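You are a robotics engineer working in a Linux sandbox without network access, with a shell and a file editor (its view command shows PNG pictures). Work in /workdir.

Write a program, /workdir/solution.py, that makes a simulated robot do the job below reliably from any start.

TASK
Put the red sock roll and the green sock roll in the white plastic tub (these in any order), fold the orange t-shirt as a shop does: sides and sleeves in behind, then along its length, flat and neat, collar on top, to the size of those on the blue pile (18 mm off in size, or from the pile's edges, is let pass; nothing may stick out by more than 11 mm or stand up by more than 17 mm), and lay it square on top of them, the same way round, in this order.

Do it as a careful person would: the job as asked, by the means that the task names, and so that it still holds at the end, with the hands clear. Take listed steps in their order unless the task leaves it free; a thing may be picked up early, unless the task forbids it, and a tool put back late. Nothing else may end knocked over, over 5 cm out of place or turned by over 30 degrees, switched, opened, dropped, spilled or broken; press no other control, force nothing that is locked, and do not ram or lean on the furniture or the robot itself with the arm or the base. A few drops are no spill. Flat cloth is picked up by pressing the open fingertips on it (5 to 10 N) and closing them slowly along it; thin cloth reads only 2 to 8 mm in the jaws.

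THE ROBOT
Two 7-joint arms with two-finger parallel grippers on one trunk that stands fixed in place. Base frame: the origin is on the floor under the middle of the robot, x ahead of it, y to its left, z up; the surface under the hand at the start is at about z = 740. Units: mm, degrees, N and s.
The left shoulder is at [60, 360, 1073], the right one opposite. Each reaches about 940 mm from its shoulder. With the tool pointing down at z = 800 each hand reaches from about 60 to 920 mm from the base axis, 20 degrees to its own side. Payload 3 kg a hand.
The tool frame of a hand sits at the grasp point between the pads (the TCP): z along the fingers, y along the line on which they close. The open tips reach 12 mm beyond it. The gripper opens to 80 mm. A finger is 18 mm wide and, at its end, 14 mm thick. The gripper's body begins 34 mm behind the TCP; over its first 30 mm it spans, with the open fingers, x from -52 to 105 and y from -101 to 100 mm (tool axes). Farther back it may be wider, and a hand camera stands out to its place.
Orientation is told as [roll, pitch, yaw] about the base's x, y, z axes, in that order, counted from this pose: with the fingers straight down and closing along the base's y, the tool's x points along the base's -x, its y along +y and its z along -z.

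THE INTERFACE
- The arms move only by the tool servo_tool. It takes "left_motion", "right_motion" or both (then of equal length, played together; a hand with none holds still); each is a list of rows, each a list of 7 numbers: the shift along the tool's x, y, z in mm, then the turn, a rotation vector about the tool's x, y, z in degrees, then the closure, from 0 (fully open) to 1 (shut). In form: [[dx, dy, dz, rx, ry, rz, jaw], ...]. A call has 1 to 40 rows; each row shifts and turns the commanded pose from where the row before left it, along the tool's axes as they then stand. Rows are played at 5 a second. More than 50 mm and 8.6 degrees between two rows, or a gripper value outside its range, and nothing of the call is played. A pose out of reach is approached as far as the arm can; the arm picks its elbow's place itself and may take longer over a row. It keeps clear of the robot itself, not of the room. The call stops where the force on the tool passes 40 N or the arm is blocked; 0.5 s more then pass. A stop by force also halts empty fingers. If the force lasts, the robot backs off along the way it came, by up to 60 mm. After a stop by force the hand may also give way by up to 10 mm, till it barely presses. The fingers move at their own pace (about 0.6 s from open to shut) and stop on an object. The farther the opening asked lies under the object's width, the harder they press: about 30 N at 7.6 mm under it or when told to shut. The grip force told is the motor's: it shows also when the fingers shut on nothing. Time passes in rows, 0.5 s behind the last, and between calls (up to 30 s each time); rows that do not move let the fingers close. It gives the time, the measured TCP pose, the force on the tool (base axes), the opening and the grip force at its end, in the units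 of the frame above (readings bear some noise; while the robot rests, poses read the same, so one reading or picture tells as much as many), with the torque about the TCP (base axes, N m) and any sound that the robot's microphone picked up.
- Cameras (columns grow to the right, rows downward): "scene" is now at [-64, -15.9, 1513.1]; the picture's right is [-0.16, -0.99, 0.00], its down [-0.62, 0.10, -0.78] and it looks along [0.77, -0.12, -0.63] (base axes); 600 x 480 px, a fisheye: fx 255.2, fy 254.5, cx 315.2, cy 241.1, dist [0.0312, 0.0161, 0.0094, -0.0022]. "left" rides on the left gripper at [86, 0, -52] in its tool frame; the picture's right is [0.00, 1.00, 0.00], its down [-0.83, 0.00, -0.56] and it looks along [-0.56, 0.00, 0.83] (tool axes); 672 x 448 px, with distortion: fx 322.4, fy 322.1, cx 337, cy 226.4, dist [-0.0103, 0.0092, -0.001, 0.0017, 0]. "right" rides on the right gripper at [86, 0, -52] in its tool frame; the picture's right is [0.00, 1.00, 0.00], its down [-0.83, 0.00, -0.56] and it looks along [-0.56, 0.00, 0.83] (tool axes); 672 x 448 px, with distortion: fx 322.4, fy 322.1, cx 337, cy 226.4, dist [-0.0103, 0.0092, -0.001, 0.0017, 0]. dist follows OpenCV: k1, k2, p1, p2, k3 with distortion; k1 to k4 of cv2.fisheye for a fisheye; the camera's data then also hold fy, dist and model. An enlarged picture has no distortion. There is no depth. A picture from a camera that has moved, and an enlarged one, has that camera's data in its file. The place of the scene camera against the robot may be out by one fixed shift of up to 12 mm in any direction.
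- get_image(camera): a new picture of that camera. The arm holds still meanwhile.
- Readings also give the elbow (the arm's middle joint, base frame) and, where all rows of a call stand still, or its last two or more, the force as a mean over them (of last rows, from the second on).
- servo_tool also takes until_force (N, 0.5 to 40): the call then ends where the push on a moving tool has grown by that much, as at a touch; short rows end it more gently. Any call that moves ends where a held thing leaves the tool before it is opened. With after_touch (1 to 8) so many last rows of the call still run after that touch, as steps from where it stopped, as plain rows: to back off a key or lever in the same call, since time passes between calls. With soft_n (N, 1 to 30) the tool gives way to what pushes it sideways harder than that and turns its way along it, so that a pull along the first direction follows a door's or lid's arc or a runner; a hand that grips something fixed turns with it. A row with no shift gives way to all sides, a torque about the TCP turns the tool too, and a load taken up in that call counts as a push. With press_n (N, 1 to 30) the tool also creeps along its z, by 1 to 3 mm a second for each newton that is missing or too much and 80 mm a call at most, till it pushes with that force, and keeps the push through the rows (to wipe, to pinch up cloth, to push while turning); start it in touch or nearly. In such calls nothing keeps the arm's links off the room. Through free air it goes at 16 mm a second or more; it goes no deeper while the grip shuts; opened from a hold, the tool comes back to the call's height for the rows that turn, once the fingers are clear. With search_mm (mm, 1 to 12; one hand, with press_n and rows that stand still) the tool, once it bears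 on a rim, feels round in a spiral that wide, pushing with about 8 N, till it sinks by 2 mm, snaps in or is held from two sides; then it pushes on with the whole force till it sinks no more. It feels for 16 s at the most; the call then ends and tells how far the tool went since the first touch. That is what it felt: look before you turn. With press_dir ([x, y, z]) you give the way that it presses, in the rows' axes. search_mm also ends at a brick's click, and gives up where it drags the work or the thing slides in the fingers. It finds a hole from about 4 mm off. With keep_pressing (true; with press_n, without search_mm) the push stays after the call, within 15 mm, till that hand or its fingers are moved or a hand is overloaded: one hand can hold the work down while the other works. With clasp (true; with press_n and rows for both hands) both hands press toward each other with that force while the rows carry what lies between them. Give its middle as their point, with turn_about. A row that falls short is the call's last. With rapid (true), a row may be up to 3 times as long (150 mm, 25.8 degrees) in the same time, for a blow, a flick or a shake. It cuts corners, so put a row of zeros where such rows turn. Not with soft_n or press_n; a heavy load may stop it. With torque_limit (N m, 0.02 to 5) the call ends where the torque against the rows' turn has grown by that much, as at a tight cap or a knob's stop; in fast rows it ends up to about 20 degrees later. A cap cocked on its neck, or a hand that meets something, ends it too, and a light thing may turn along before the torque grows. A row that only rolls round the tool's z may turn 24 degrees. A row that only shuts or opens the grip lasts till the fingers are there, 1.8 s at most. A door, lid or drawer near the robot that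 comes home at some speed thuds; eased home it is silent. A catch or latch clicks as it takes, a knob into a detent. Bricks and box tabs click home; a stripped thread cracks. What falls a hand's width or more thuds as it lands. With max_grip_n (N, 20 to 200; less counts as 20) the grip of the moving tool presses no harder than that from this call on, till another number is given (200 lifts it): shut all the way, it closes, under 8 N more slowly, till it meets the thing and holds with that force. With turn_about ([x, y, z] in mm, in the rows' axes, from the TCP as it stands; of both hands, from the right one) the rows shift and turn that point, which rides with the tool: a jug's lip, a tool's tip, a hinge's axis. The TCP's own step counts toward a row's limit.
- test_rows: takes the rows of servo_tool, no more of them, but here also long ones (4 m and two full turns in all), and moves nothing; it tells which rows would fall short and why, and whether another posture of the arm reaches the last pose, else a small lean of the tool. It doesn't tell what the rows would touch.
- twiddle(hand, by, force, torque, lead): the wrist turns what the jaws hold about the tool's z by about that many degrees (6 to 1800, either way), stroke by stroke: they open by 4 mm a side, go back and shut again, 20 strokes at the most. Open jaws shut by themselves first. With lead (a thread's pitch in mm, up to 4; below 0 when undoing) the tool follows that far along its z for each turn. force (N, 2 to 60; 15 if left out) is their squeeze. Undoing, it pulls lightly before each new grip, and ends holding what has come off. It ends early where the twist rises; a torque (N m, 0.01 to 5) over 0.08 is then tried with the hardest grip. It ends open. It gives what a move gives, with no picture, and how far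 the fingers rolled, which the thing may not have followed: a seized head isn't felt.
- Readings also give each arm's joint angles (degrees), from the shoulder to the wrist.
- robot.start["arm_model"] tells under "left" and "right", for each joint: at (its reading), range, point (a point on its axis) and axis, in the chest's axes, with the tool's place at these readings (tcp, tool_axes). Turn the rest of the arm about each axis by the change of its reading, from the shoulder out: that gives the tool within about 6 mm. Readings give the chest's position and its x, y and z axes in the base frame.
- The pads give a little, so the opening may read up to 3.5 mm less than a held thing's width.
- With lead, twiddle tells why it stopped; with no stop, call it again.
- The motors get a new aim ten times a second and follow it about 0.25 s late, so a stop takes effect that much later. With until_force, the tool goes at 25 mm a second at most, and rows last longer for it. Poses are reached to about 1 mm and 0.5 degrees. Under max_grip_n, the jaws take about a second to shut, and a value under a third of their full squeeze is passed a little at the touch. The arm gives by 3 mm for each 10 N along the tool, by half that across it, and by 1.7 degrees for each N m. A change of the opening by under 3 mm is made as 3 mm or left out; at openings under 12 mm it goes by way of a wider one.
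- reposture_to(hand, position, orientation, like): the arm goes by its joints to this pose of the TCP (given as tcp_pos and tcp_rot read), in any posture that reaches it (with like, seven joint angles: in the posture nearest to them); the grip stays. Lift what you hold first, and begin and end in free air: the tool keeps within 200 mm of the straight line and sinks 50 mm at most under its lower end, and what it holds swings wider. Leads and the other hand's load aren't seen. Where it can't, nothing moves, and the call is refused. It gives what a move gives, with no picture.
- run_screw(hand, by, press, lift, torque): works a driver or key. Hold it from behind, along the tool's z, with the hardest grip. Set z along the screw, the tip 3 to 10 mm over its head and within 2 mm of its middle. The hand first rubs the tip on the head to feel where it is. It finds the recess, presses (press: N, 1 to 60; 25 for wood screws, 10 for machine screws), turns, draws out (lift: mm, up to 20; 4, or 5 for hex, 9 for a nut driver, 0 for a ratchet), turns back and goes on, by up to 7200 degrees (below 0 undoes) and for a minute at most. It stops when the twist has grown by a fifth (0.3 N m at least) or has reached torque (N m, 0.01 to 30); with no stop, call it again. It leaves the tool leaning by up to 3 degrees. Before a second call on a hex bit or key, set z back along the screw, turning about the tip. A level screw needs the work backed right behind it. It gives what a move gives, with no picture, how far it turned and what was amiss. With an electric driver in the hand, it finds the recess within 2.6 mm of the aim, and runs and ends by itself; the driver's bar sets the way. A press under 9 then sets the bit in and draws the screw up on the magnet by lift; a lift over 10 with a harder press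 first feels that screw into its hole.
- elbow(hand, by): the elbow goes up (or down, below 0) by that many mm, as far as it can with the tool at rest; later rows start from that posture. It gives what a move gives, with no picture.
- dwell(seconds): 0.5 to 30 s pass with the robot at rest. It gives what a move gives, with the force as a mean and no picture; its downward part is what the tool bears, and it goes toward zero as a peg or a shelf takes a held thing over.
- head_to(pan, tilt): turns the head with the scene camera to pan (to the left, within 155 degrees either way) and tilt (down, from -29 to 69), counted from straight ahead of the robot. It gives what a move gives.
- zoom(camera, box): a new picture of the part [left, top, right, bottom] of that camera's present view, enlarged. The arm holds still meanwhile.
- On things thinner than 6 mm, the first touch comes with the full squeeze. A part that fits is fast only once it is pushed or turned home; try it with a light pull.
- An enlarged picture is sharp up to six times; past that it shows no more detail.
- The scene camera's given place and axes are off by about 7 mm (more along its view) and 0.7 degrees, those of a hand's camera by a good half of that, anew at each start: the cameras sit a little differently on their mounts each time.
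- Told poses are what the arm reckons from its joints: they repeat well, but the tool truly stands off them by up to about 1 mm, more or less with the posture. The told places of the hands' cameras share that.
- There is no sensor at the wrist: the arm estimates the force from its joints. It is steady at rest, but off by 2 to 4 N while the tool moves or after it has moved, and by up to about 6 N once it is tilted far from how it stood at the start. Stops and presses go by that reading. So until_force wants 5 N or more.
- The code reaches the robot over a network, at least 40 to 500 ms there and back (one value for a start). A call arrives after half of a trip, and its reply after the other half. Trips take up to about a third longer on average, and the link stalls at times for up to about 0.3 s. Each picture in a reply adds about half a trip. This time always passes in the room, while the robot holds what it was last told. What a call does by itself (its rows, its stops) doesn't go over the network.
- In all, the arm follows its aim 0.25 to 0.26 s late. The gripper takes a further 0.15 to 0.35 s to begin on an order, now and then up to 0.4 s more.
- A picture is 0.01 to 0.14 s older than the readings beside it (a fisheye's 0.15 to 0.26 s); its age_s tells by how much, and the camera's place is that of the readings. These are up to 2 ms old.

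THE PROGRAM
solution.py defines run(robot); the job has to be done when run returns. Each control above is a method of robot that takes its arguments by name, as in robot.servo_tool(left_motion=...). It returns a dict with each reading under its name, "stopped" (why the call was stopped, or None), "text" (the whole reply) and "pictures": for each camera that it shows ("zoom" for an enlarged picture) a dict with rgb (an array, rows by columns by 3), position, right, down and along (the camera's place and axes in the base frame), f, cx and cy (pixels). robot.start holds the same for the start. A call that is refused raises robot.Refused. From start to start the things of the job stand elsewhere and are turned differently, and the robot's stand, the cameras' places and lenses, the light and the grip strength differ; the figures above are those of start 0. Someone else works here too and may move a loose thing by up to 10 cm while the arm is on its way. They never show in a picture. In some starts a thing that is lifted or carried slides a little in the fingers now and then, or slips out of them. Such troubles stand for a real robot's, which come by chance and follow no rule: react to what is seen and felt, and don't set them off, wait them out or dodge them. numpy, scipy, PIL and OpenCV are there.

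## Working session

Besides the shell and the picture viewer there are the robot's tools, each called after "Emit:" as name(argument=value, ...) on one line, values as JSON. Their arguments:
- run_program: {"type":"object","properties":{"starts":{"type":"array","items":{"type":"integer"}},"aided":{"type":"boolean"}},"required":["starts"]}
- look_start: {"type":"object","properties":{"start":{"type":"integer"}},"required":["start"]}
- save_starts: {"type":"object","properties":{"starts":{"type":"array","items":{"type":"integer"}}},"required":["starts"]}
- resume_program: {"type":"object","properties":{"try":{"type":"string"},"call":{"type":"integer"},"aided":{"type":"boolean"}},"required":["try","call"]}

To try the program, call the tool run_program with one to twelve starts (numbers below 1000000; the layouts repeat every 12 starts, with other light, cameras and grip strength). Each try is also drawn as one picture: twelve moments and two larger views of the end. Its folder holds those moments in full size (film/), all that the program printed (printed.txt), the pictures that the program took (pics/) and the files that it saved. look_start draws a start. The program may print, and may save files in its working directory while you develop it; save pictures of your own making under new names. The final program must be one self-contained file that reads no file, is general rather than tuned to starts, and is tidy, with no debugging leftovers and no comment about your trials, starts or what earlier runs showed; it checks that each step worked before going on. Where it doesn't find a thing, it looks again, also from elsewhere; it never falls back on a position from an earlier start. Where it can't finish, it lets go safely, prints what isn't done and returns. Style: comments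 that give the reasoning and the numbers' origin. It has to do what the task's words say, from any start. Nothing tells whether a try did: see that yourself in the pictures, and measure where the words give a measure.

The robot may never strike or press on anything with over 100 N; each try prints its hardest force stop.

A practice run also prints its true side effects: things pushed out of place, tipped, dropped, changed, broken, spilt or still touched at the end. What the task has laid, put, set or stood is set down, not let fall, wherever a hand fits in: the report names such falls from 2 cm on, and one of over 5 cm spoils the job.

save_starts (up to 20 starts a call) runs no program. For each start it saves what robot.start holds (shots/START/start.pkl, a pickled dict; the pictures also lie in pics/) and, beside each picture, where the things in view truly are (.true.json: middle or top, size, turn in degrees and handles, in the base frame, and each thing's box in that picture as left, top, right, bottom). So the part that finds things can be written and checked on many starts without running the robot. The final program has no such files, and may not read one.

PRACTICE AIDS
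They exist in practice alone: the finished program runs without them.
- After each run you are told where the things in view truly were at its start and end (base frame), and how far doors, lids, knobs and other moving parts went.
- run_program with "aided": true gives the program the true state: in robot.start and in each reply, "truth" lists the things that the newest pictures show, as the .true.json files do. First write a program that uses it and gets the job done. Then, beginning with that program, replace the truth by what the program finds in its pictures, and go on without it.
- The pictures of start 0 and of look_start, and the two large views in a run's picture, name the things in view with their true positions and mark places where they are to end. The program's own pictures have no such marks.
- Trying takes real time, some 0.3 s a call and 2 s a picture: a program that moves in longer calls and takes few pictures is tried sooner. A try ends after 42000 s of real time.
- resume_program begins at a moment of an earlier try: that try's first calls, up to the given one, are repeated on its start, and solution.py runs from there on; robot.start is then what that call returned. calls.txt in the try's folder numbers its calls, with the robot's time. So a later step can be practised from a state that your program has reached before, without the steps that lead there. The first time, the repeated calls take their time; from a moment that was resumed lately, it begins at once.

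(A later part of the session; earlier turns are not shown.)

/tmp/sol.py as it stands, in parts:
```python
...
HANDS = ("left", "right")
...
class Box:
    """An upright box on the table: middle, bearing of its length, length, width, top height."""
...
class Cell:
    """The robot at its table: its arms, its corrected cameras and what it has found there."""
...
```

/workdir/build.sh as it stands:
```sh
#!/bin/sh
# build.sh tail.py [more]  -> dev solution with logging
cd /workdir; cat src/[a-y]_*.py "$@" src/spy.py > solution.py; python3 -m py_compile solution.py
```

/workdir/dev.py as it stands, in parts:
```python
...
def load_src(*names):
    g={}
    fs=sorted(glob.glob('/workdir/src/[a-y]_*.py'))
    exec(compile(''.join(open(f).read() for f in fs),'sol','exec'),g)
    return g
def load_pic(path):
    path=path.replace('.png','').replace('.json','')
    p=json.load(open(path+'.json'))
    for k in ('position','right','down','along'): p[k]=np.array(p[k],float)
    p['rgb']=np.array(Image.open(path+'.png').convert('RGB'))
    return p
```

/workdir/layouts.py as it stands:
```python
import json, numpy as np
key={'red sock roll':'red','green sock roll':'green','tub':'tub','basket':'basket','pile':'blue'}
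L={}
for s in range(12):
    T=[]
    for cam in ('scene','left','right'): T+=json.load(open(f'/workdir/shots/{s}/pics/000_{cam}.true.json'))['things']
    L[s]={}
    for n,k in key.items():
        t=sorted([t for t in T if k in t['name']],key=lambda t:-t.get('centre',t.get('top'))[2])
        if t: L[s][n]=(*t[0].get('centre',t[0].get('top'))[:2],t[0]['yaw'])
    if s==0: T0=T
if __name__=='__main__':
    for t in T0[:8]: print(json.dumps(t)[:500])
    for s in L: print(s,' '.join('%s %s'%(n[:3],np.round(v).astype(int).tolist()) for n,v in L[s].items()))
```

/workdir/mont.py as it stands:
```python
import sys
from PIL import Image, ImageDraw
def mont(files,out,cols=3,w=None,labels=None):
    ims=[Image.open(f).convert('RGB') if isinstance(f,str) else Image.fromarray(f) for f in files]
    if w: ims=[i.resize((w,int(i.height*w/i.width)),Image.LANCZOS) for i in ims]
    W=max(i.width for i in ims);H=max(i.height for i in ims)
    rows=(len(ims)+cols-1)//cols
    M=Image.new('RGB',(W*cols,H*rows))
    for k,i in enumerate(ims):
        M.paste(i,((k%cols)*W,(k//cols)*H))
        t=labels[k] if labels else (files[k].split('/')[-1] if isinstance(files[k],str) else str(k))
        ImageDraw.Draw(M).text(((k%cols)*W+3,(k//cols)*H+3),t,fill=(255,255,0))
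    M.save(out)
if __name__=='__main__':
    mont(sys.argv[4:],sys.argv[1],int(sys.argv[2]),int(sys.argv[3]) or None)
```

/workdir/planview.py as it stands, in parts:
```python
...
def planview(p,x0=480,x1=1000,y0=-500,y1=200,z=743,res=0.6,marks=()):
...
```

```bash
cd /workdir; sed -n '114,135p' runs/009_start5/log.txt | cut -c1-220; ls runs/009_start5/pics | grep png | tail -32 | head -22 | tr '\n' ' '; ls runs/007_start0/pics | grep png | tr '\n' ' '; cat src/x4.py | head -70; cat planview.py dev.py
```

```text
  #109 servo t=220.8(+6.5) w=3809 5r press_n R[ 708 -124  754][ 0  0 82] w4.8 F[-1  0  7] stops so far: 1, the hardest at 40 N
  #110 servo t=224.2(+3.4) w=3860 10r  L[ 739  296 1171][  0   0 -85] w3.1 F[ 0  0 -1] R[ 741 -213 1167][ 0  0 85] w4.8 F[-1  1 -1] stops so far: 1, the hardest at 40 N
  #111 zoom t=224.2(+0.0) w=3863 scene TRUTH [[721, 90, 901], [737, 309, 1160], [744, 155, 810], [740, -231, 1163], [747, -107, 916]] top 1172 open 0.21
  #112 servo t=226.1(+1.9) w=3883 2r until_force L[ 740  298 1172][  0   0 -85] w3.1 F[0 0 0] R[ 741 -220 1173][ 0  0 85] w4.8 F[-1  0 -2] stops so far: 1, the hardest at 40 N
  #113 zoom t=226.1(+0.0) w=3886 scene TRUTH [[722, 85, 908], [739, 311, 1161], [740, 150, 815], [740, -238, 1168], [749, -111, 922]] top 1176 open 0.20
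  #114 servo t=231.6(+5.5) w=3970 21r  L[574 249 792][  0   0 -85] w3.1 F[0 1 0] R[ 575 -170  867][ 0  0 85] w48.3 F[ 0  2 -2] stops so far: 1, the hardest at 40 N
  #115 servo t=234.4(+2.8) w=4016 11r  R[ 671  -30 1115][ 0 10  0] w79.9 F[1 1 0] stops so far: 1, the hardest at 40 N
  #116 get_i t=234.4(+0.0) w=4021 right TRUTH [[645, 83, 748], [572, 262, 781], [770, 148, 747], [559, -189, 764], [661, -114, 744]] top 792 open 0.50
sleeve [ 671.4 -124.8] 136.45214726250597 1.2867681060272913 mirrored [763.8 198.9] -168.19224330222826 4.565376931965987
  #117 servo t=239.4(+5.0) w=4139 21r  R[713 -15 761][  0   0 137] w39.1 F[0 2 1] stops so far: 1, the hardest at 40 N
  #118 servo t=241.6(+2.2) w=4222 5r press_n R[713 -16 753][  0   0 137] w0.0 F[0 1 1] stops so far: 1, the hardest at 40 N
opening the shirt: a pinch caught no cloth
  #119 servo t=243.2(+1.6) w=4266 1r  R[713 -16 753][  0   0 137] w79.9 F[0 1 1] stops so far: 1, the hardest at 40 N
  #120 servo t=247.8(+4.6) w=4386 20r  R[ 498 -541 1040][0 0 0] w79.9 F[-1  1 -1] stops so far: 1, the hardest at 40 N
  #121 servo t=250.4(+2.6) w=4434 10r  L[680 199 822][  0   0 -80] w3.1 F[0 0 0] stops so far: 1, the hardest at 40 N
  #122 servo t=252.8(+2.4) w=4475 4r  L[680 200 882][  0   0 -80] w47.6 F[ 0  1 -1] stops so far: 1, the hardest at 40 N
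  #123 servo t=256.2(+3.4) w=4487 10r  L[ 502  538 1044][0 0 0] w79.9 F[0 0 0] R[ 673 -122 1116][ 0 10  0] w79.9 F[0 2 1] stops so far: 1, the hardest at 40 N
  #124 get_i t=256.2(+0.0) w=4488 right TRUTH [[489, 292, 9], [385, 186, 7], [553, 199, 19], [496, 57, 1], [548, 277, 1]] top 78 open 0.22
  #125 servo t=259.1(+2.9) w=4495 10r  L[ 673  148 1116][ 0 10  0] w79.9 F[0 0 0] R[ 500 -542 1043][0 0 0] w79.9 F[0 2 0] stops so far: 1, the hardest at 40 N
  #126 get_i t=259.1(+0.0) w=4497 left TRUTH [[489, 292, 9], [385, 186, 7], [553, 199, 19], [496, 57, 1], [548, 277, 1]] top 78 open 0.22
  #127 servo t=261.0(+1.9) w=4502 5r  R[ 673 -397 1114][ 0 10  0] w79.9 F[1 1 0] stops so far: 1, the hardest at 40 N
  #128 get_i t=261.0(+0.0) w=4504 right TRUTH [[489, 292, 9], [385, 186, 7], [553, 199, 19], [496, 57, 1], [548, 277, 1]] top 78 open 0.22
106_right.png 112_zoom.png 114_zoom.png 115_left.png 117_zoom.png 122_zoom.png 124_zoom.png 126_zoom.png 129_zoom.png 131_zoom.png 132_right.png 134_zoom.png 138_zoom.png 140_zoom.png 144_right.png 153_right.png 155_left.png 158_right.png 160_left.png 164_right.png 166_left.png 169_right.png 000_left.png 000_right.png 000_scene.png def grab_tips(cell, tips, yaws, opening=46.0, inset=17.0):
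    grips = {}
    for h, (tip, inward) in tips.items():
        print("tip", h, np.round(tip), np.round(bearing(inward)))
        grips[h] = pinch_pose(cell, h, tip + inset * inward, bearing(inward) + 90, opening, yaws[h], slack=40)
        if grips[h] is None: raise Trouble("no pinch pose")
    if not pinch(cell, grips): raise Trouble("pinch failed")

def run(robot):
    cell = Cell(robot); arms = cell.arms
    try:
        cell.survey()
        put_socks_away(cell)
        print('socks done')
        basket, pile = cell.boxes["basket"], cell.boxes["pile"]
        ys = np.arange(pile.middle[1], basket.middle[1]); P = np.c_[np.full(len(ys), 680.0), ys]
        free = ys[(basket.gap(P) > 0) & (pile.gap(P) > 0)]; mid = free.mean(); print("gap", free.min(), free.max())
        robot.head_to(pan=bearing((620, mid)), tilt=33)
        arms.must({"right": cell.parked("right")})
        pic = cell.view("left", basket.middle[1])
        c = points_of(shirt_mask(pic, TABLE + 40)).mean(0); print("heap", c)
        g = pose(c, TABLE + 65, basket.turn, 40.0)
        arms.must({"left": changed(g, z=870)}, {"left": g, "speed": 33}, {"left": changed(g, opening=SHUT)},
                  {"left": pose(c - (20, 0), 1000, 0, SHUT)}, {"left": pose((650, mid + 150), 1180, 0, SHUT)}, {"left": pose((650, mid - 70), 1160, 0, SHUT)})
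        d = hang_depth(cell, "left"); print("depth", d)
        L = lambda x, y, z, yaw=0, o=SHUT, lean=(0, 0): pose((x, mid + y), TABLE + z, yaw, o, lean)
        arms.must({"left": L(650, -130, d + 20)}, {"left": L(650, 0, d - 50)}, {"left": L(650, 130, 70)}, {"left": L(650, 130, 70, 0, 50)}, {"left": L(650, 130, 170, 0, 50)},
                  {"left": cell.parked("left"), "right": cell.viewpoint("right", mid - 50)})
        P = points_of(shirt_mask(cell.picture("right")))
        grab_tips(cell, {"right": tip_of(P, np.array([0, -1.0]))}, {"right": 60})
        arms.must({"right": changed(arms.at("right"), z=TABLE + 200)}, {"right": L(640, 30, 680, 40)}, {"right": L(660, 60, 660, 40), "rows": 3})
        d = hang_depth(cell, "right"); print("depth", d)
        arms.must({"right": L(740, 130, d + 15, 40)}, {"right": L(670, 20, d - 60, 40)}, {"right": L(560, -130, d - 230, 40)}, {"right": L(470, -250, 180, 40), "left": cell.viewpoint("left", mid + 130)})
        P = points_of(shirt_mask(cell.picture("left")))
        grab_tips(cell, {"left": tip_of(P, unit([270, 380]))}, {"left": -90})
        arms.must({"left": changed(arms.at("left"), z=TABLE + 150)}, {"left": L(700, 235, 450, -70), "right": L(700, -235, 450, 70)}, {"left": L(720, 255, 450, -70), "right": L(720, -255, 450, 70), "rows": 3})
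        d = hang_depth(cell, "left", "right"); print("depth", d)
        both = lambda x, half, z, yl=-70, yr=70, **k: {"left": L(x, half, z, yl), "right": L(x, -half, z, yr), **k}
        arms.must(both(830, 255, d + 15), both(720, 255, d - 50), both(600, 250, d - 180), {"left": L(570, 170, 40, -30), "right": L(520, -270, 130, 70)},
                  {"left": L(570, 170, 40, -30, 50)}, {"left": L(570, 170, 140, -30, 50)}, {"left": cell.viewpoint("left", mid + 130)})
        P = points_of(shirt_mask(cell.picture("left")))
        grab_tips(cell, {"left": tip_of(P, unit([1, 0.35]))}, {"left": -90})
        arms.must({"left": changed(arms.at("left"), z=TABLE + 150)}, both(700, 205, 480), both(720, 225, 480, rows=3))
        d = hang_depth(cell, "left", "right"); print("depth", d)
        robot.zoom(camera="scene", box=[190, 90, 440, 340])
        arms.must(both(830, 225, d + 15), both(720, 225, d - 50), both(600, 225, d - 180), both(570, 170, 40, -20, 20),
                  {"left": L(570, 170, 40, -20, 50), "right": L(570, -170, 40, 20, 50)}, {"left": L(570, 170, 140, -20, 50), "right": L(570, -170, 140, 20, 50)})
        P = points_of(shirt_mask(cell.view("left" if mid > 0 else "right", mid)))
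        grab_tips(cell, {"left": tip_of(P, unit([1, 0.8])), "right": tip_of(P, unit([1, -0.8]))}, {"left": -135, "right": 135})
        arms.must({h: changed(arms.at(h), z=TABLE + 150) for h in HANDS}, both(700, 135, 540, -100, 100), both(720, 145, 540, -100, 100, rows=3))
        d = hang_depth(cell, "left", "right"); print("depth", d)
        robot.zoom(camera="scene", box=[190, 70, 440, 320])
        e = lambda x, z, **k: both(x, 145, z, -100, 100, **k)
        arms.must(e(860, d + 20), e(760, d - 40), e(500, 130), e(560, 25, speed=25), {h: changed(p, opening=45) for h, p in e(560, 25).items()}, {h: changed(p, opening=45) for h, p in e(560, 125).items()})
        cell.view("left" if mid > 0 else "right", mid, 0)
    except Trouble as t:
        print("TROUBLE", t)
        robot.get_image(camera="scene")
from dev import *
import sys
g=load_src(); project=g['project']
def planview(p,x0=480,x1=1000,y0=-500,y1=200,z=743,res=0.6,marks=()):
    xs=np.arange(x1,x0,-res); ys=np.arange(y1,y0,-res)
    G=np.stack(np.broadcast_arrays(xs[:,None],ys[None,:],z),-1)
    u,v=project(p,G); im=cv2.remap(p['rgb'],u.astype(np.float32),v.astype(np.float32),cv2.INTER_CUBIC)
    for x in range(int(np.ceil(x0/50)*50),int(x1),50):
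        r=int((x1-x)/res); cv2.line(im,(0,r),(12,r),(255,255,255),1); cv2.putText(im,str(x),(14,r+4),0,0.4,(255,255,255),1)
        for y in range(int(np.ceil(y0/50)*50),int(y1),50): cv2.circle(im,(int((y1-y)/res),r),1,(255,255,255),-1)
    for y in range(int(np.ceil(y0/50)*50),int(y1),50):
        c=int((y1-y)/res); cv2.line(im,(c,0),(c,12),(255,255,255),1); cv2.putText(im,str(y),(c-12,24),0,0.4,(255,255,255),1)
    for k,m in enumerate(marks):
        c=(int((y1-m[1])/res),int((x1-m[0])/res)); cv2.circle(im,c,4,(0,0,255),1); cv2.putText(im,'ABCDN'[k%5],(c[0]+5,c[1]),0,0.5,(0,0,255),1)
    return im
import json, glob, os, pickle, numpy as np, cv2
from PIL import Image
def load_src(*names):
    g={}
    fs=sorted(glob.glob('/workdir/src/[a-y]_*.py'))
    exec(compile(''.join(open(f).read() for f in fs),'sol','exec'),g)
    return g
def load_pic(path):
    path=path.replace('.png','').replace('.json','')
    p=json.load(open(path+'.json'))
    for k in ('position','right','down','along'): p[k]=np.array(p[k],float)
    p['rgb']=np.array(Image.open(path+'.png').convert('RGB'))
    return p
```

View /workdir/runs/009_start6/pics/000_scene.png

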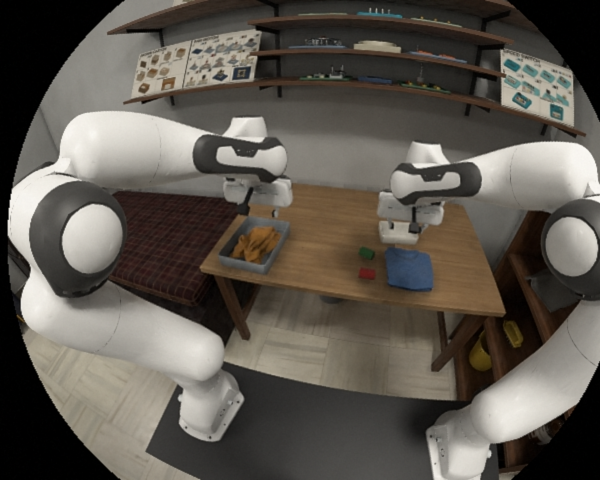

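```bash
cd /workdir; for s in 0 1 2 3 4 5 7 10; do echo $s $(ls runs/007_start$s/pics | grep png | tail -8 | tr '\n' ' '); done; tail -5 runs/007_start1/log.txt | cut -c1-200; ls runs/007_start1 runs/007_start1/film
```

```text
0 000_left.png 000_right.png 000_scene.png
1 046_right.png 054_right.png 062_right.png 067_left.png 070_scene.png 073_right.png 078_scene.png 079_scene.png
2 068_left.png 071_scene.png 074_right.png 079_scene.png 081_left.png 087_scene.png 089_left.png 091_scene.png
3 000_left.png 000_right.png 000_scene.png
4 046_right.png 054_right.png 062_right.png 067_left.png 070_scene.png 073_right.png 078_scene.png 079_scene.png
5 031_left.png 034_right.png 036_right.png 038_right.png 040_right.png 043_right.png 045_right.png 046_scene.png
7 098_scene.png 100_left.png 105_scene.png 106_zoom.png 109_right.png 115_scene.png 116_zoom.png 119_right.png
10 103_right.png 106_right.png 108_right.png 111_right.png 113_right.png 116_right.png 118_right.png 119_scene.png
  #60 servo t=125.7(+5.1) w=1454 18r  R[ 661   32 1395][ -4 -30  41] w10.3 F[ 0 -1 -2] 
  #61 get_i t=125.7(+0.0) w=1464 scene TRUTH [[681, 53, 1383], [690, 91, 1391], [679, 99, 1074], [689, 55, 1371], [751, 94, 1241]] top 1426 open 0.10
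depth 742.2
TROUBLE the right hand cannot reach [ 740.  101. 1497.]
  #62 get_i t=125.7(+0.0) w=1477 scene TRUTH [[681, 53, 1383], [690, 91, 1392], [680, 90, 1075], [689, 55, 1371], [754, 94, 1242]] top 1426 open 0.10
runs/007_start1:
calls.txt
film
film.png
log.txt
pics
printed.txt
solution.py

runs/007_start1/film:
00_0s.png
01_15s.png
02_29s.png
03_44s.png
04_56s.png
05_69s.png
06_75s.png
07_86s.png
08_104s.png
09_112s.png
10_126s.png
11_126s.png
```

```bash
cd /workdir; grep TRUTH runs/007_start7/log.txt | cut -c1-200 | tail -8; python3 - <<'E'
from planview import *
from mont import mont
ims=[]
for f in ['runs/009_start5/pics/144_right','runs/007_start7/pics/100_left','runs/007_start7/pics/109_right','runs/007_start7/pics/119_right','runs/007_start2/pics/089_left','runs/009_start5/pics/132_right']:
    p=load_pic(f); ims.append(planview(p,450,1000,-330,380,res=1.0))
mont(ims,'view/a.png',2)
E
```

```text
  #77 get_i t=165.7(+0.0) w=1882 scene TRUTH [[713, 225, 1187], [752, 65, 1137], [718, -305, 1176], [752, 73, 840], [718, -191, 934]] top 1197 open 0.18
  #79 get_i t=173.3(+0.0) w=2088 left TRUTH [[546, 147, 742], [600, 18, 786], [517, -320, 856], [637, 56, 741], [544, -206, 742]] top 878 open 0.25
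  #83 get_i t=185.3(+0.0) w=2480 scene TRUTH [[707, 137, 1188], [741, 85, 1202], [717, -275, 1206], [728, 151, 956], [717, -129, 982]] top 1242 open 0.16
  #84 zoom t=185.3(+0.0) w=2496 scene TRUTH [[707, 137, 1188], [741, 85, 1202], [717, -275, 1206], [731, 151, 956], [711, -129, 982]] top 1242 open 0.16
  #87 get_i t=195.1(+0.0) w=2683 right TRUTH [[577, 79, 774], [615, 82, 800], [556, -210, 742], [597, 147, 741], [577, -118, 742]] top 822 open 0.21
  #91 get_i t=208.8(+0.0) w=3053 scene TRUTH [[668, 14, 1263], [730, 39, 1302], [679, -182, 1225], [726, 104, 1050], [691, -139, 1163]] top 1312 open 0.15
  #92 zoom t=208.8(+0.0) w=3064 scene TRUTH [[669, 14, 1263], [730, 39, 1302], [679, -181, 1225], [724, 105, 1051], [693, -138, 1163]] top 1312 open 0.15
  #95 get_i t=219.1(+0.0) w=3359 right TRUTH [[232, -32, 12], [398, 64, 10], [484, 17, 8], [575, -179, 32], [564, -107, 8]] top 76 open 0.25
```

View /workdir/view/a.png

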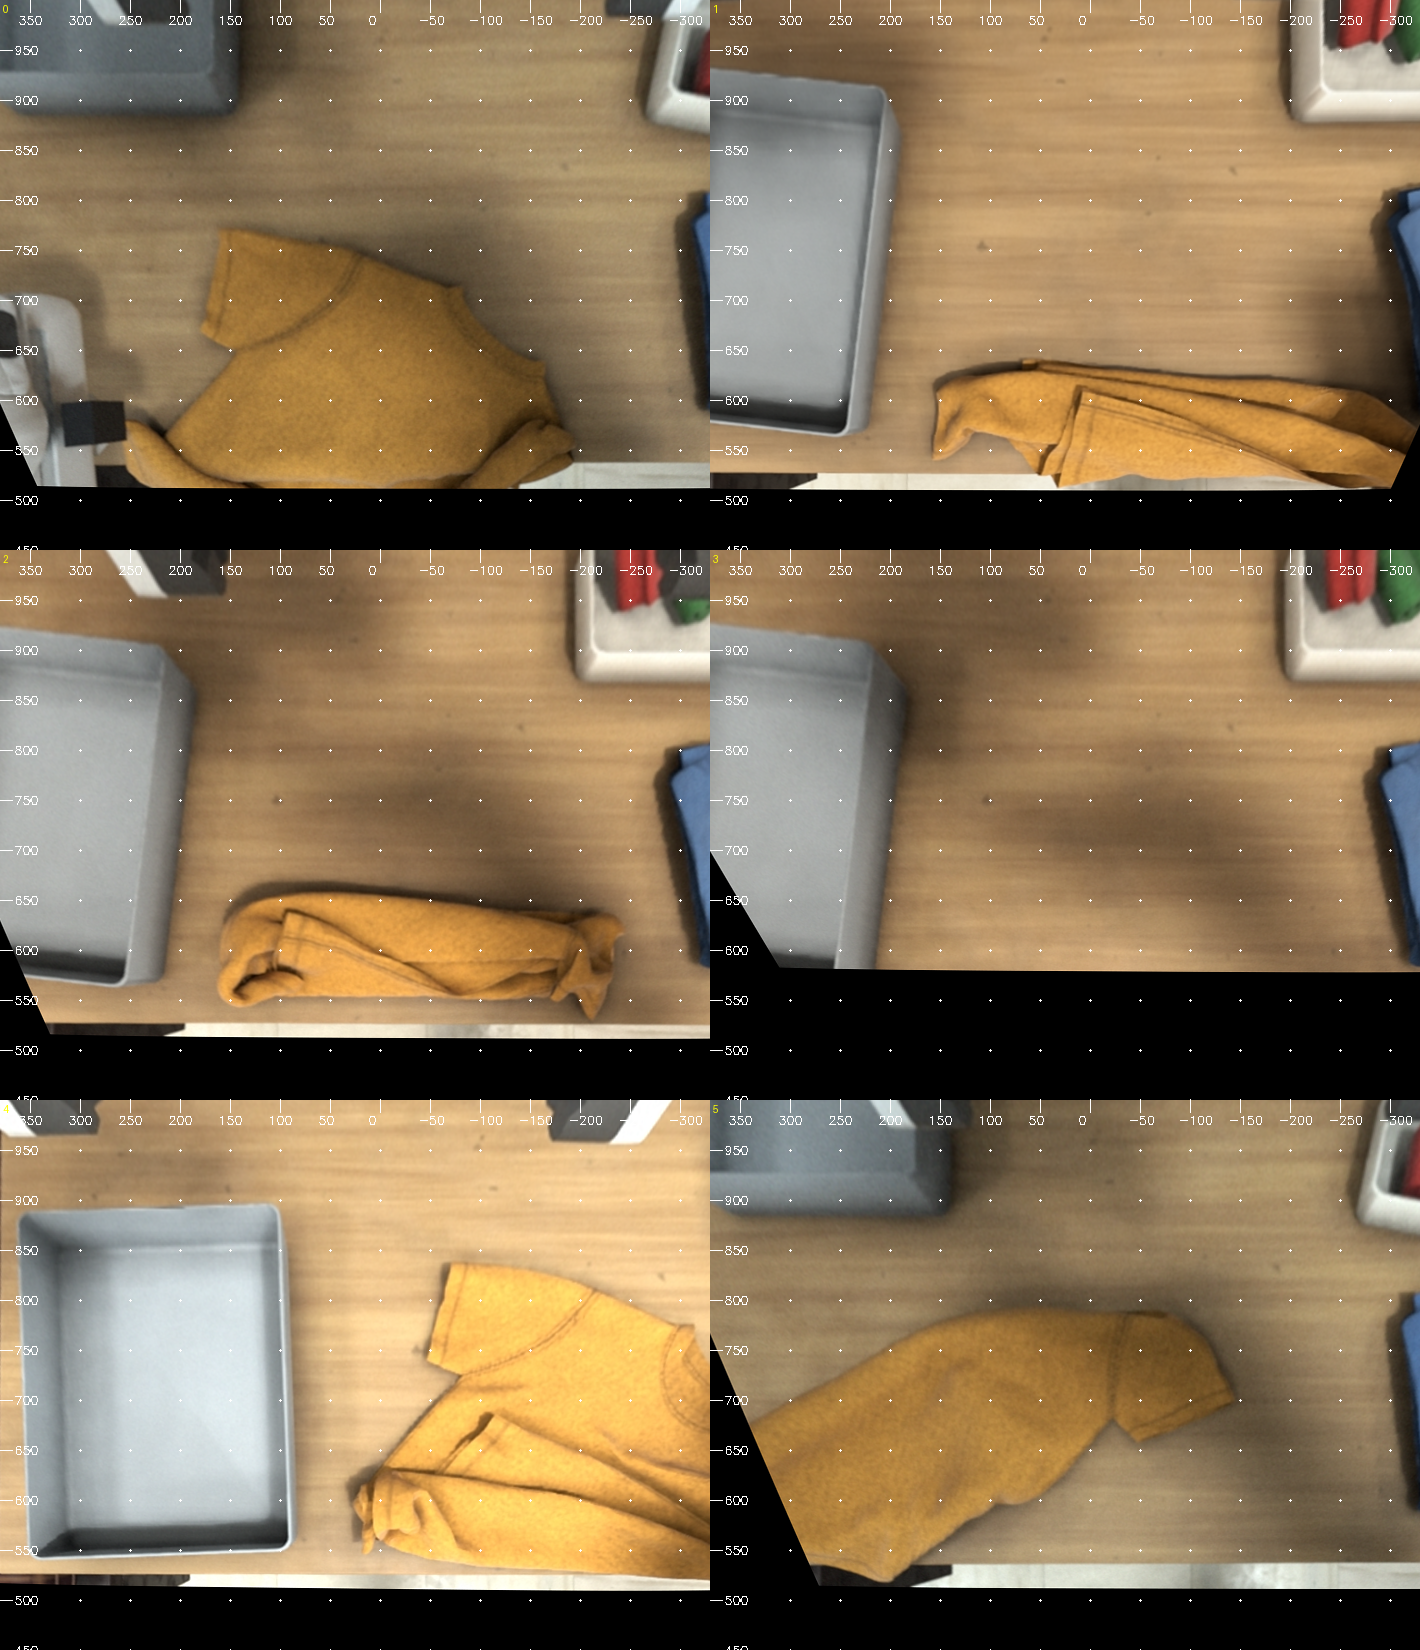

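```bash
cd /workdir; cat > pv9.py <<'E'
from planview import *
from mont import mont
import re,glob,ast
def pics_with_truth(run):
    """list of (callno, camera, truth, picfile) for hand pictures, in order"""
    files=sorted(f for f in glob.glob(run+'/pics/*.png') if not os.path.basename(f).startswith('000'))
    out=[];k=0
    for l in open(run+'/log.txt'):
        m=re.match(r'\s+#(\d+) (get_i|zoom)\S* .*w=\d+ (\w+)( TRUTH (\[.*\]\]))?',l)
        if m:
            out.append((int(m[1]),m[3] if m[2]!='zoom' else 'zoom',ast.literal_eval(m[5]) if m[5] else None,files[k])); k+=1
    return out
if __name__=='__main__':
    ims=[];lab=[]
    for s in (0,1,2,4,5,6,8,9):
        for n,c,t,f in pics_with_truth('runs/009_start%d'%s):
            if c=='left' and t and 850<max(p[2] for p in t)<920:
                ims.append(planview(load_pic(f),520,860,-300,200,res=0.8,marks=t)); lab.append('%d #%d'%(s,n)); break
    mont(ims,'view/a.png',3,labels=lab)
E
python3 pv9.py
```

```text
(no output)
```

View /workdir/view/a.png

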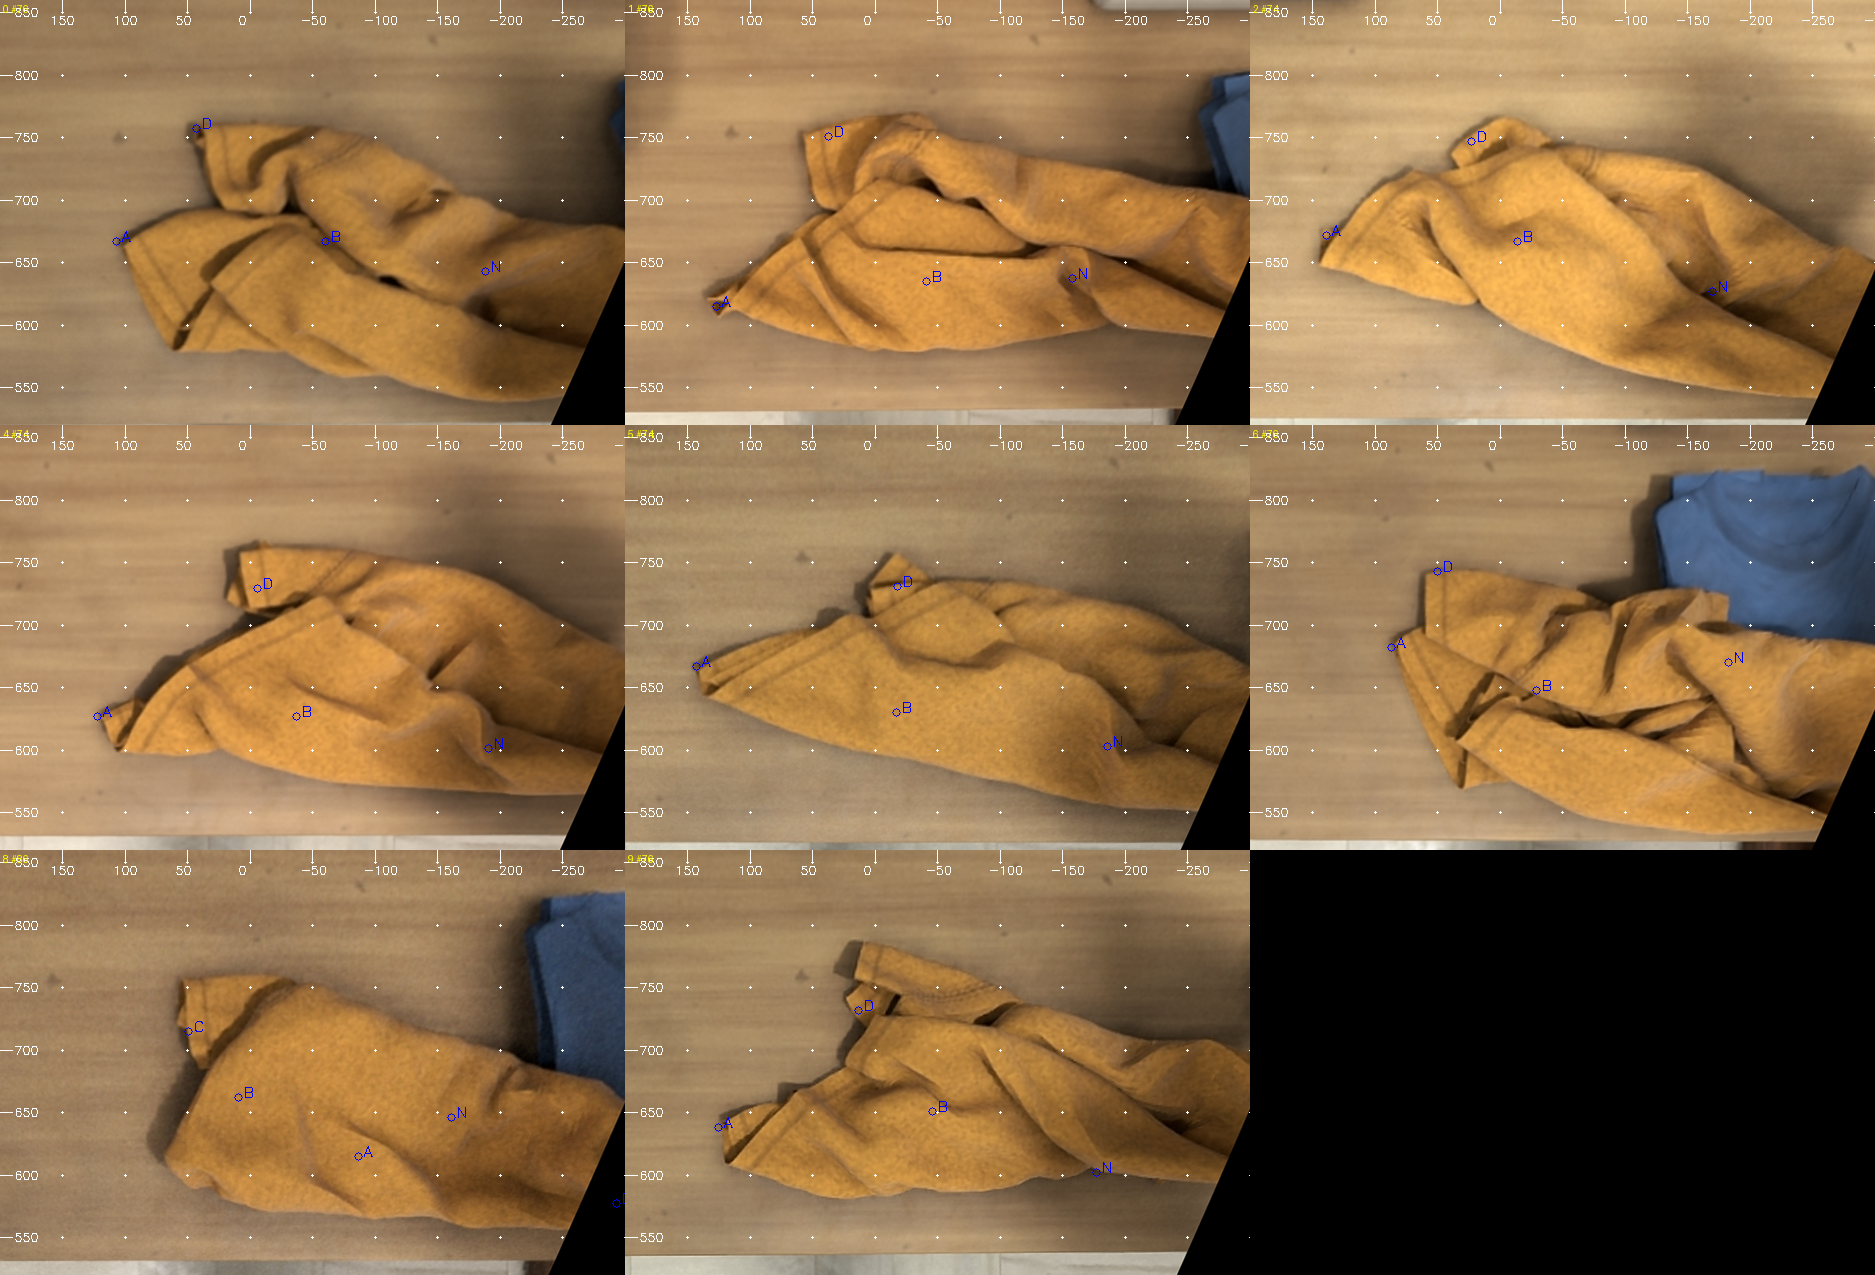

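```bash
cd /workdir
cat > src/spy.py <<'E'


import time as _time, json as _json
_LOG = open("log.txt", "a"); _ST = open("state.jsonl", "a")
def print(*a):
    _LOG.write(" ".join(str(x) for x in a) + "\n"); _LOG.flush()
np.set_printoptions(precision=1, suppress=True, linewidth=200)
PEEK = globals().get("PEEK", False)
_CELL = []
_init = Cell.__init__
def _init2(self, robot):
    _init(self, robot); _CELL.append(self)
Cell.__init__ = _init2
def _box(b): return [list(map(float, b.middle)), float(b.turn), float(b.length), float(b.width), float(b.top)]
def _dump(n):
    if _CELL:
        c = _CELL[-1]
        _ST.write(_json.dumps(dict(n=n, errors={h: list(map(float, e)) for h, e in c.errors.items()}, boxes={k: _box(b) for k, b in c.boxes.items()},
            home={k: _box(b) for k, b in getattr(c, "home", {}).items()}, front=None if c.front is None else float(c.front), lane=float(getattr(c, "lane", 0) or 0),
            yaw={h: float(v) for h, v in c.arms.yaw.items()}, opening={h: float(v) for h, v in c.arms.opening.items()})) + "\n"); _ST.flush()
def restore(robot, s):
    c = Cell(robot); c.errors = {h: np.array(e) for h, e in s["errors"].items()}; c.boxes = {k: Box(*b) for k, b in s["boxes"].items()}
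    c.home = {k: Box(*b) for k, b in s["home"].items()}; c.front = s["front"]; c.lane = s["lane"]; c.arms.yaw = s["yaw"]; c.arms.opening = s["opening"]
    robot._n = s["n"]
    return c
def peek(cell, box=(165, 70, 465, 370)):
    cell.robot.zoom(camera="scene", box=list(box))
class Spy:
    def __init__(self, robot):
        self._r = robot; self.start = robot.start; self.Refused = robot.Refused; self._t = robot.start["time"]; self._n = 0; self._w = _time.time()
    def __getattr__(self, name):
        def call(**k):
            _dump(self._n)
            r = getattr(self._r, name)(**k); self._n += 1
            s = "  #%d %s t=%.1f(+%.1f) w=%.0f" % (self._n, name[:5], r.get("time", self._t), r.get("time", self._t) - self._t, _time.time() - self._w); self._t = r.get("time", self._t)
            if name == "servo_tool":
                s += " %dr " % len(k.get("left_motion") or k.get("right_motion")) + " ".join(n for n in k if "motion" not in n)
                for h in HANDS:
                    if h + "_motion" in k:
                        s += " %s%s%s w%.1f F%s" % (h[0].upper(), np.round(r[h + "_tcp_pos"]).astype(int), np.round(r[h + "_tcp_rot"]).astype(int), r[h + "_width"], np.round(r[h + "_ft_force"]).astype(int))
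                s += " " + " ".join(l[:170] for l in r["text"].split("\n") if not l.startswith(("time", "left_", "right_", "chest", "head", "left joints", "right joints", "truth", "stops so far")))
            elif name in ("get_image", "zoom"):
                s += " " + k["camera"]
                for t in r.get("truth") or []:
                    if "orange" in t.get("name", "") and t["lies_open"] != 0.19: s += " TRUTH %s top %d open %.2f" % (np.array(t["own_corners"] + [t["neck"]]).astype(int).tolist(), t["top_z"], t["lies_open"])
            print(s)
            if PEEK and name == "servo_tool" and not set(k) & {"press_n"} and any(0.8 < r[h + "_width"] < 14 and r[h + "_tcp_pos"][2] > 880 for h in HANDS):
                self.zoom(camera="scene", box=[165, 70, 465, 370])
            return r
        return call
_run = run
def run(robot):
    spy = Spy(robot)
    try:
        if robot.start['time'] == 0 and globals().get("HEAD", True): spy.head_to(pan=3, tilt=35)
        _run(spy)
    except Exception:
        import traceback; print(traceback.format_exc()); raise
    finally:
        _dump(spy._n)
E
cat > mkstate.py <<'E'
import sys,json
for l in open('/workdir/runs/%s/state.jsonl'%sys.argv[1]):
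    if json.loads(l)['n']==int(sys.argv[2]): last=l
print('\n\nSTATE =',repr(json.loads(last)))
E
python3 - <<'E'
from dev import *
g=load_src()
r='runs/009_start4/pics/'
pics=[]
for f,h,k in (('003_left','left',0),('006_left','left',1),('008_left','left',2),('011_right','right',0),('013_right','right',1),('016_right','right',2)):
    s=g['SIDE'][h]
    P=[g['pose']((640.0,130.0*s),1098,0.0,lean=(-10.0,0.0)),g['pose']((660.0,60*s),958,-90*s),g['pose']((705.0,40*s),988,-180*s,lean=(25.0,0.0))][k]
    p=load_pic(r+f); pics.append(dict(p,hand=h,tool=g['tool_axes'](g['reachable'](h,P))))
e=g['mount_errors'](pics); print(e)
front=g['table_edges'](g['remounted'](pics[0],e['left']))[0]
def fb(f,h,name,lean):
    p=load_pic(r+f); return g['find_box'](g['remounted'](dict(p,tool=g['tool_axes'](g['pose']((0,0),0,lean=(lean,0)))),e[h]),name)
B=lambda b:[list(map(float,b.middle)),float(b.turn),float(b.length),float(b.width),float(b.top)]
home={'basket':B(fb('019_left','left','basket',-6)),'pile':B(fb('020_right','right','pile',-6))}
tub=fb('022_right','right','tub',14)
boxes=dict(home,basket=[[1036.,255.],0.,310.,234.,800.],tub=B(tub))
S=dict(n=80,errors={h:list(map(float,v)) for h,v in e.items()},boxes=boxes,home=home,front=float(front),lane=132.5,yaw={'left':-85.,'right':85.},opening={'left':0.,'right':0.})
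print(S); open('src/state.py','w').write('\n\nSTATE = %r\n'%S)
E
sed -n '78,83p' runs/009_start4/calls.txt | cut -c1-150; cat fake.py
```

```text
{'left': array([-1.43938996,  2.50414343,  2.28161944,  0.19093619,  0.267326  ,
        0.15825076]), 'right': array([-5.01660411,  2.12124771, -5.18675203,  0.04870158, -0.0732501 ,
       -0.00843623])}
{'n': 80, 'errors': {'left': [-1.4393899621342046, 2.504143428177125, 2.2816194367095184, 0.1909361903876422, 0.267326003013075, 0.15825076049252965], 'right': [-5.0166041062521485, 2.1212477051340453, -5.186752029010148, 0.04870157791074929, -0.07325010450739514, -0.008436225014718817]}, 'boxes': {'basket': [[1036.0, 255.0], 0.0, 310.0, 234.0, 800.0], 'pile': [[674.6985473632812, -483.34332275390625], -4.9697418212890625, 231.82650756835938, 207.46192932128906, 781.0], 'tub': [[945.7739868164062, -404.14727783203125], 83.9909896850586, 185.14329528808594, 133.87391662597656, 785.0]}, 'home': {'basket': [[720.2978515625, 269.1176452636719], -11.129188537597656, 309.68353271484375, 234.83929443359375, 800.0], 'pile': [[674.6985473632812, -483.34332275390625], -4.9697418212890625, 231.82650756835938, 207.46192932128906, 781.0]}, 'front': 530.5, 'lane': 132.5, 'yaw': {'left': -85.0, 'right': 85.0}, 'opening': {'left': 0.0, 'right': 0.0}}
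78 155.9 s servo_tool
79 156.1 s zoom
80 158.4 s servo_tool
81 158.6 s zoom
82 164.2 s servo_tool
83 167.3 s servo_tool
"""kinematic stand-in for the robot, with drawn pictures: checks code paths and reach only"""
import sys, glob, pickle, numpy as np, cv2, kin
from scipy.spatial.transform import Rotation as Rot
from layouts import L
def load(tail):
    g={}; src=''.join(open(f).read() for f in sorted(glob.glob('/workdir/src/[a-y]_*.py')))+(open(tail).read() if tail else '')
    open('/tmp/sol.py','w').write(src); exec(compile(src,'/tmp/sol.py','exec'),g); return g
DOWN=np.diag([-1.,1,-1])
class Fake:
    class Refused(Exception): pass
    def __init__(s,g,n,ik=True):
        s.g=g; s.start=pickle.load(open(f'/workdir/shots/{n}/start.pkl','rb')); s.ik=ik
        s.p={h:np.array(s.start[h+'_tcp_pos'],float) for h in('left','right')}; s.R={h:DOWN.copy() for h in s.p}; s.w={h:80. for h in s.p}; s.q={h:None for h in s.p}
        B=g['Box']; l=dict(L[n]); l.setdefault('pile',(678,-334,-90))
        s.box={'pile':B(l['pile'][:2],l['pile'][2]+90,226,205,781),'basket':B(l['basket'][:2],l['basket'][2]+90,310,234,800),'tub':B(l['tub'][:2],l['tub'][2],182,129,785)}
        s.edge=l['pile'][1]+910; s.shirt=s.box['basket'].middle+np.array([[-90,-70],[90,-70],[90,70],[-90,70]]); s.z=780; s.t=0; s.grip=4.0
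    def reply(s):
        r={'stopped':None,'text':'','time':s.t}
        for h in s.p:
            r[h+'_tcp_pos']=s.p[h].copy(); r[h+'_tcp_rot']=Rot.from_matrix(s.R[h]@DOWN).as_euler('xyz',degrees=True); r[h+'_width']=s.w[h]; r[h+'_ft_force']=[0,0,0]
        return r
    def servo_tool(s,left_motion=None,right_motion=None,**k):
        M={h:m for h,m in(('left',left_motion),('right',right_motion)) if m}; n=len(next(iter(M.values()))); assert n<=40 and all(len(m)==n for m in M.values())
        for i in range(n):
            for h,m in M.items():
                r=np.array(m[i]); assert np.linalg.norm(r[:3])<=50 and np.linalg.norm(r[3:6])<=8.6,(h,r)
                s.p[h]=s.p[h]+s.R[h]@r[:3]; s.R[h]=s.R[h]@Rot.from_rotvec(r[3:6],degrees=True).as_matrix(); s.w[h]=max(80*(1-r[6]),s.grip)
                if s.ik and np.abs(r[:6]).max()>0.01:
                    s.q[h],e,a,_=kin.ik(h,s.p[h],s.R[h],s.q[h],it=22)
                    if e>3 or a>2: print('  !! IK',h,np.round(s.p[h]),np.round(Rot.from_matrix(s.R[h]@DOWN).as_euler('xyz',degrees=True)),'err %.0f %.0f'%(e,a),np.round(s.q[h]))
                P=s.p[h]+s.g['BODY']@s.R[h].T
                c=min([P[:,2].min()-740]+[np.maximum(b.gap(P),P[:,2]-b.top).min() for b in s.box.values()])
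                if c<3: print('  !! body',h,np.round(s.p[h]),'%.0f'%c)
            d=np.linalg.norm(s.p['left']-s.p['right'])
            if d<250 and not getattr(s,'close',0): print('  !! hands %.0f'%d,np.round(s.p['left']),np.round(s.p['right']))
        s.t+=n*0.2+1.0
        return s.reply()
    def get_image(s,camera):
        R=s.R[camera]; pic=dict(position=s.p[camera]+R@[86,0,-52],right=R@[0,1,0],down=R@[-.829,0,-.559],along=R@[-.559,0,.829],f=322.,cx=337.,cy=226.)
        im=np.full((448,672,3),60,np.uint8)
        def poly(P,z,c):
            P=np.asarray(P,float); P=np.vstack([np.linspace(a,b,12) for a,b in zip(P,np.roll(P,-1,0))]); Q=np.c_[P,np.full(len(P),z)]
            Q=Q[(Q-pic['position'])@pic['along']>20]
            if len(Q)>2: cv2.fillPoly(im,[np.round(np.clip(np.stack(s.g['project'](pic,Q),1),-5000,5000)*16).astype(np.int32)],c,cv2.LINE_AA,4)
        poly([[530,s.edge],[1370,s.edge],[1370,s.edge-1200],[530,s.edge-1200]],740,(160,128,92))
        for n,c in(('pile',(70,92,122)),('basket',(130,128,120)),('tub',(190,188,176))):
            for z in np.linspace(745,s.box[n].top,5): poly(s.box[n].corners(),z,c)
        poly(s.shirt,s.z,(210,143,66)); pic['rgb']=im; s.last=im
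        return dict(s.reply(),pictures={camera:pic})
def stage(g,f):
    half=g['NECK']+g['SHOULDER']+g['CUFF']+[(187,200),(180,260),(180,g['LENGTH'])]; full=np.array(half+g['mirrored'](half),float); Lie=g['Lie']
    def after(name,fn,before=None):
        old=g[name]
        def new(*a,**k):
            print('>>',name,'t=%.0f'%f.t)
            if before: before(*a)
            r=old(*a,**k); fn(*a); return r
        g[name]=new
    def put(P,z=743): f.shirt=P; f.z=z
    g['mount_errors']=lambda p:{h:np.zeros(6) for h in f.p}; g['put_socks_away']=lambda c:c.find('tub','right')
    y=f.box['basket'].middle[1]-117
    oc=g['carry']
    def carry(cell,*l,**k):
        if f.z==780: put(np.array([[650,y-330],[740,y-200],[700,y-60],[580,y-100]]))
        return oc(cell,*l,**k)
    g['carry']=carry
    after('trail_and_take_end',lambda *a:0,lambda *a:put(np.array([[690,130],[700,-50],[600,-200],[590,0]])))
    after('lay_diagonal',lambda *a:put(Lie((700,-110),138).at(full)))
    after('spread',lambda c,lane,*a:put(Lie((750,lane-257),91).at(np.clip(full,(-999,0),(130,999)))))
    after('fold_near_side',lambda c,lane,*a:put(Lie((667,lane-257),90).at(np.clip(full,(-105,0),(999,999)))))
    after('fold_far_side',lambda *a:put(np.c_[np.minimum(f.shirt[:,0],772),f.shirt[:,1]]))
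    after('fold_onto_pile',lambda *a:(put(f.box['pile'].moved(f.box['pile'].middle,f.box['pile'].turn).corners(),795),setattr(f,'close',0)),lambda *a:setattr(f,'close',1))
    sl=g['Cell'].slide
    def slide(self,name,hand,goal,contact):
        print('>> slide',name,np.round(goal.middle),'t=%.0f'%f.t); full=name; name=name.split()[-1]; keep=f.box.pop(name); fd=self.find
        def find(*a): 
            if name=='pile' and f.z>790: f.shirt=f.shirt+goal.middle-keep.middle
            f.box[name]=keep.moved(goal.middle,goal.turn); del self.find; return fd(*a)
        self.find=find; return sl(self,full,hand,goal,contact)
    g['Cell'].slide=slide
if __name__=='__main__':
    np.set_printoptions(precision=1,suppress=True,linewidth=200)
    for n in map(int,sys.argv[2:]):
        print('=====',n); g=load(sys.argv[1] if sys.argv[1]!='-' else None); f=Fake(g,n); stage(g,f)
        try: g['run'](f)
        except KeyError as e: print('KeyError',e); cv2.imwrite('/workdir/view/m.png',f.last[...,::-1])
        print('t=%.0f'%f.t)
```

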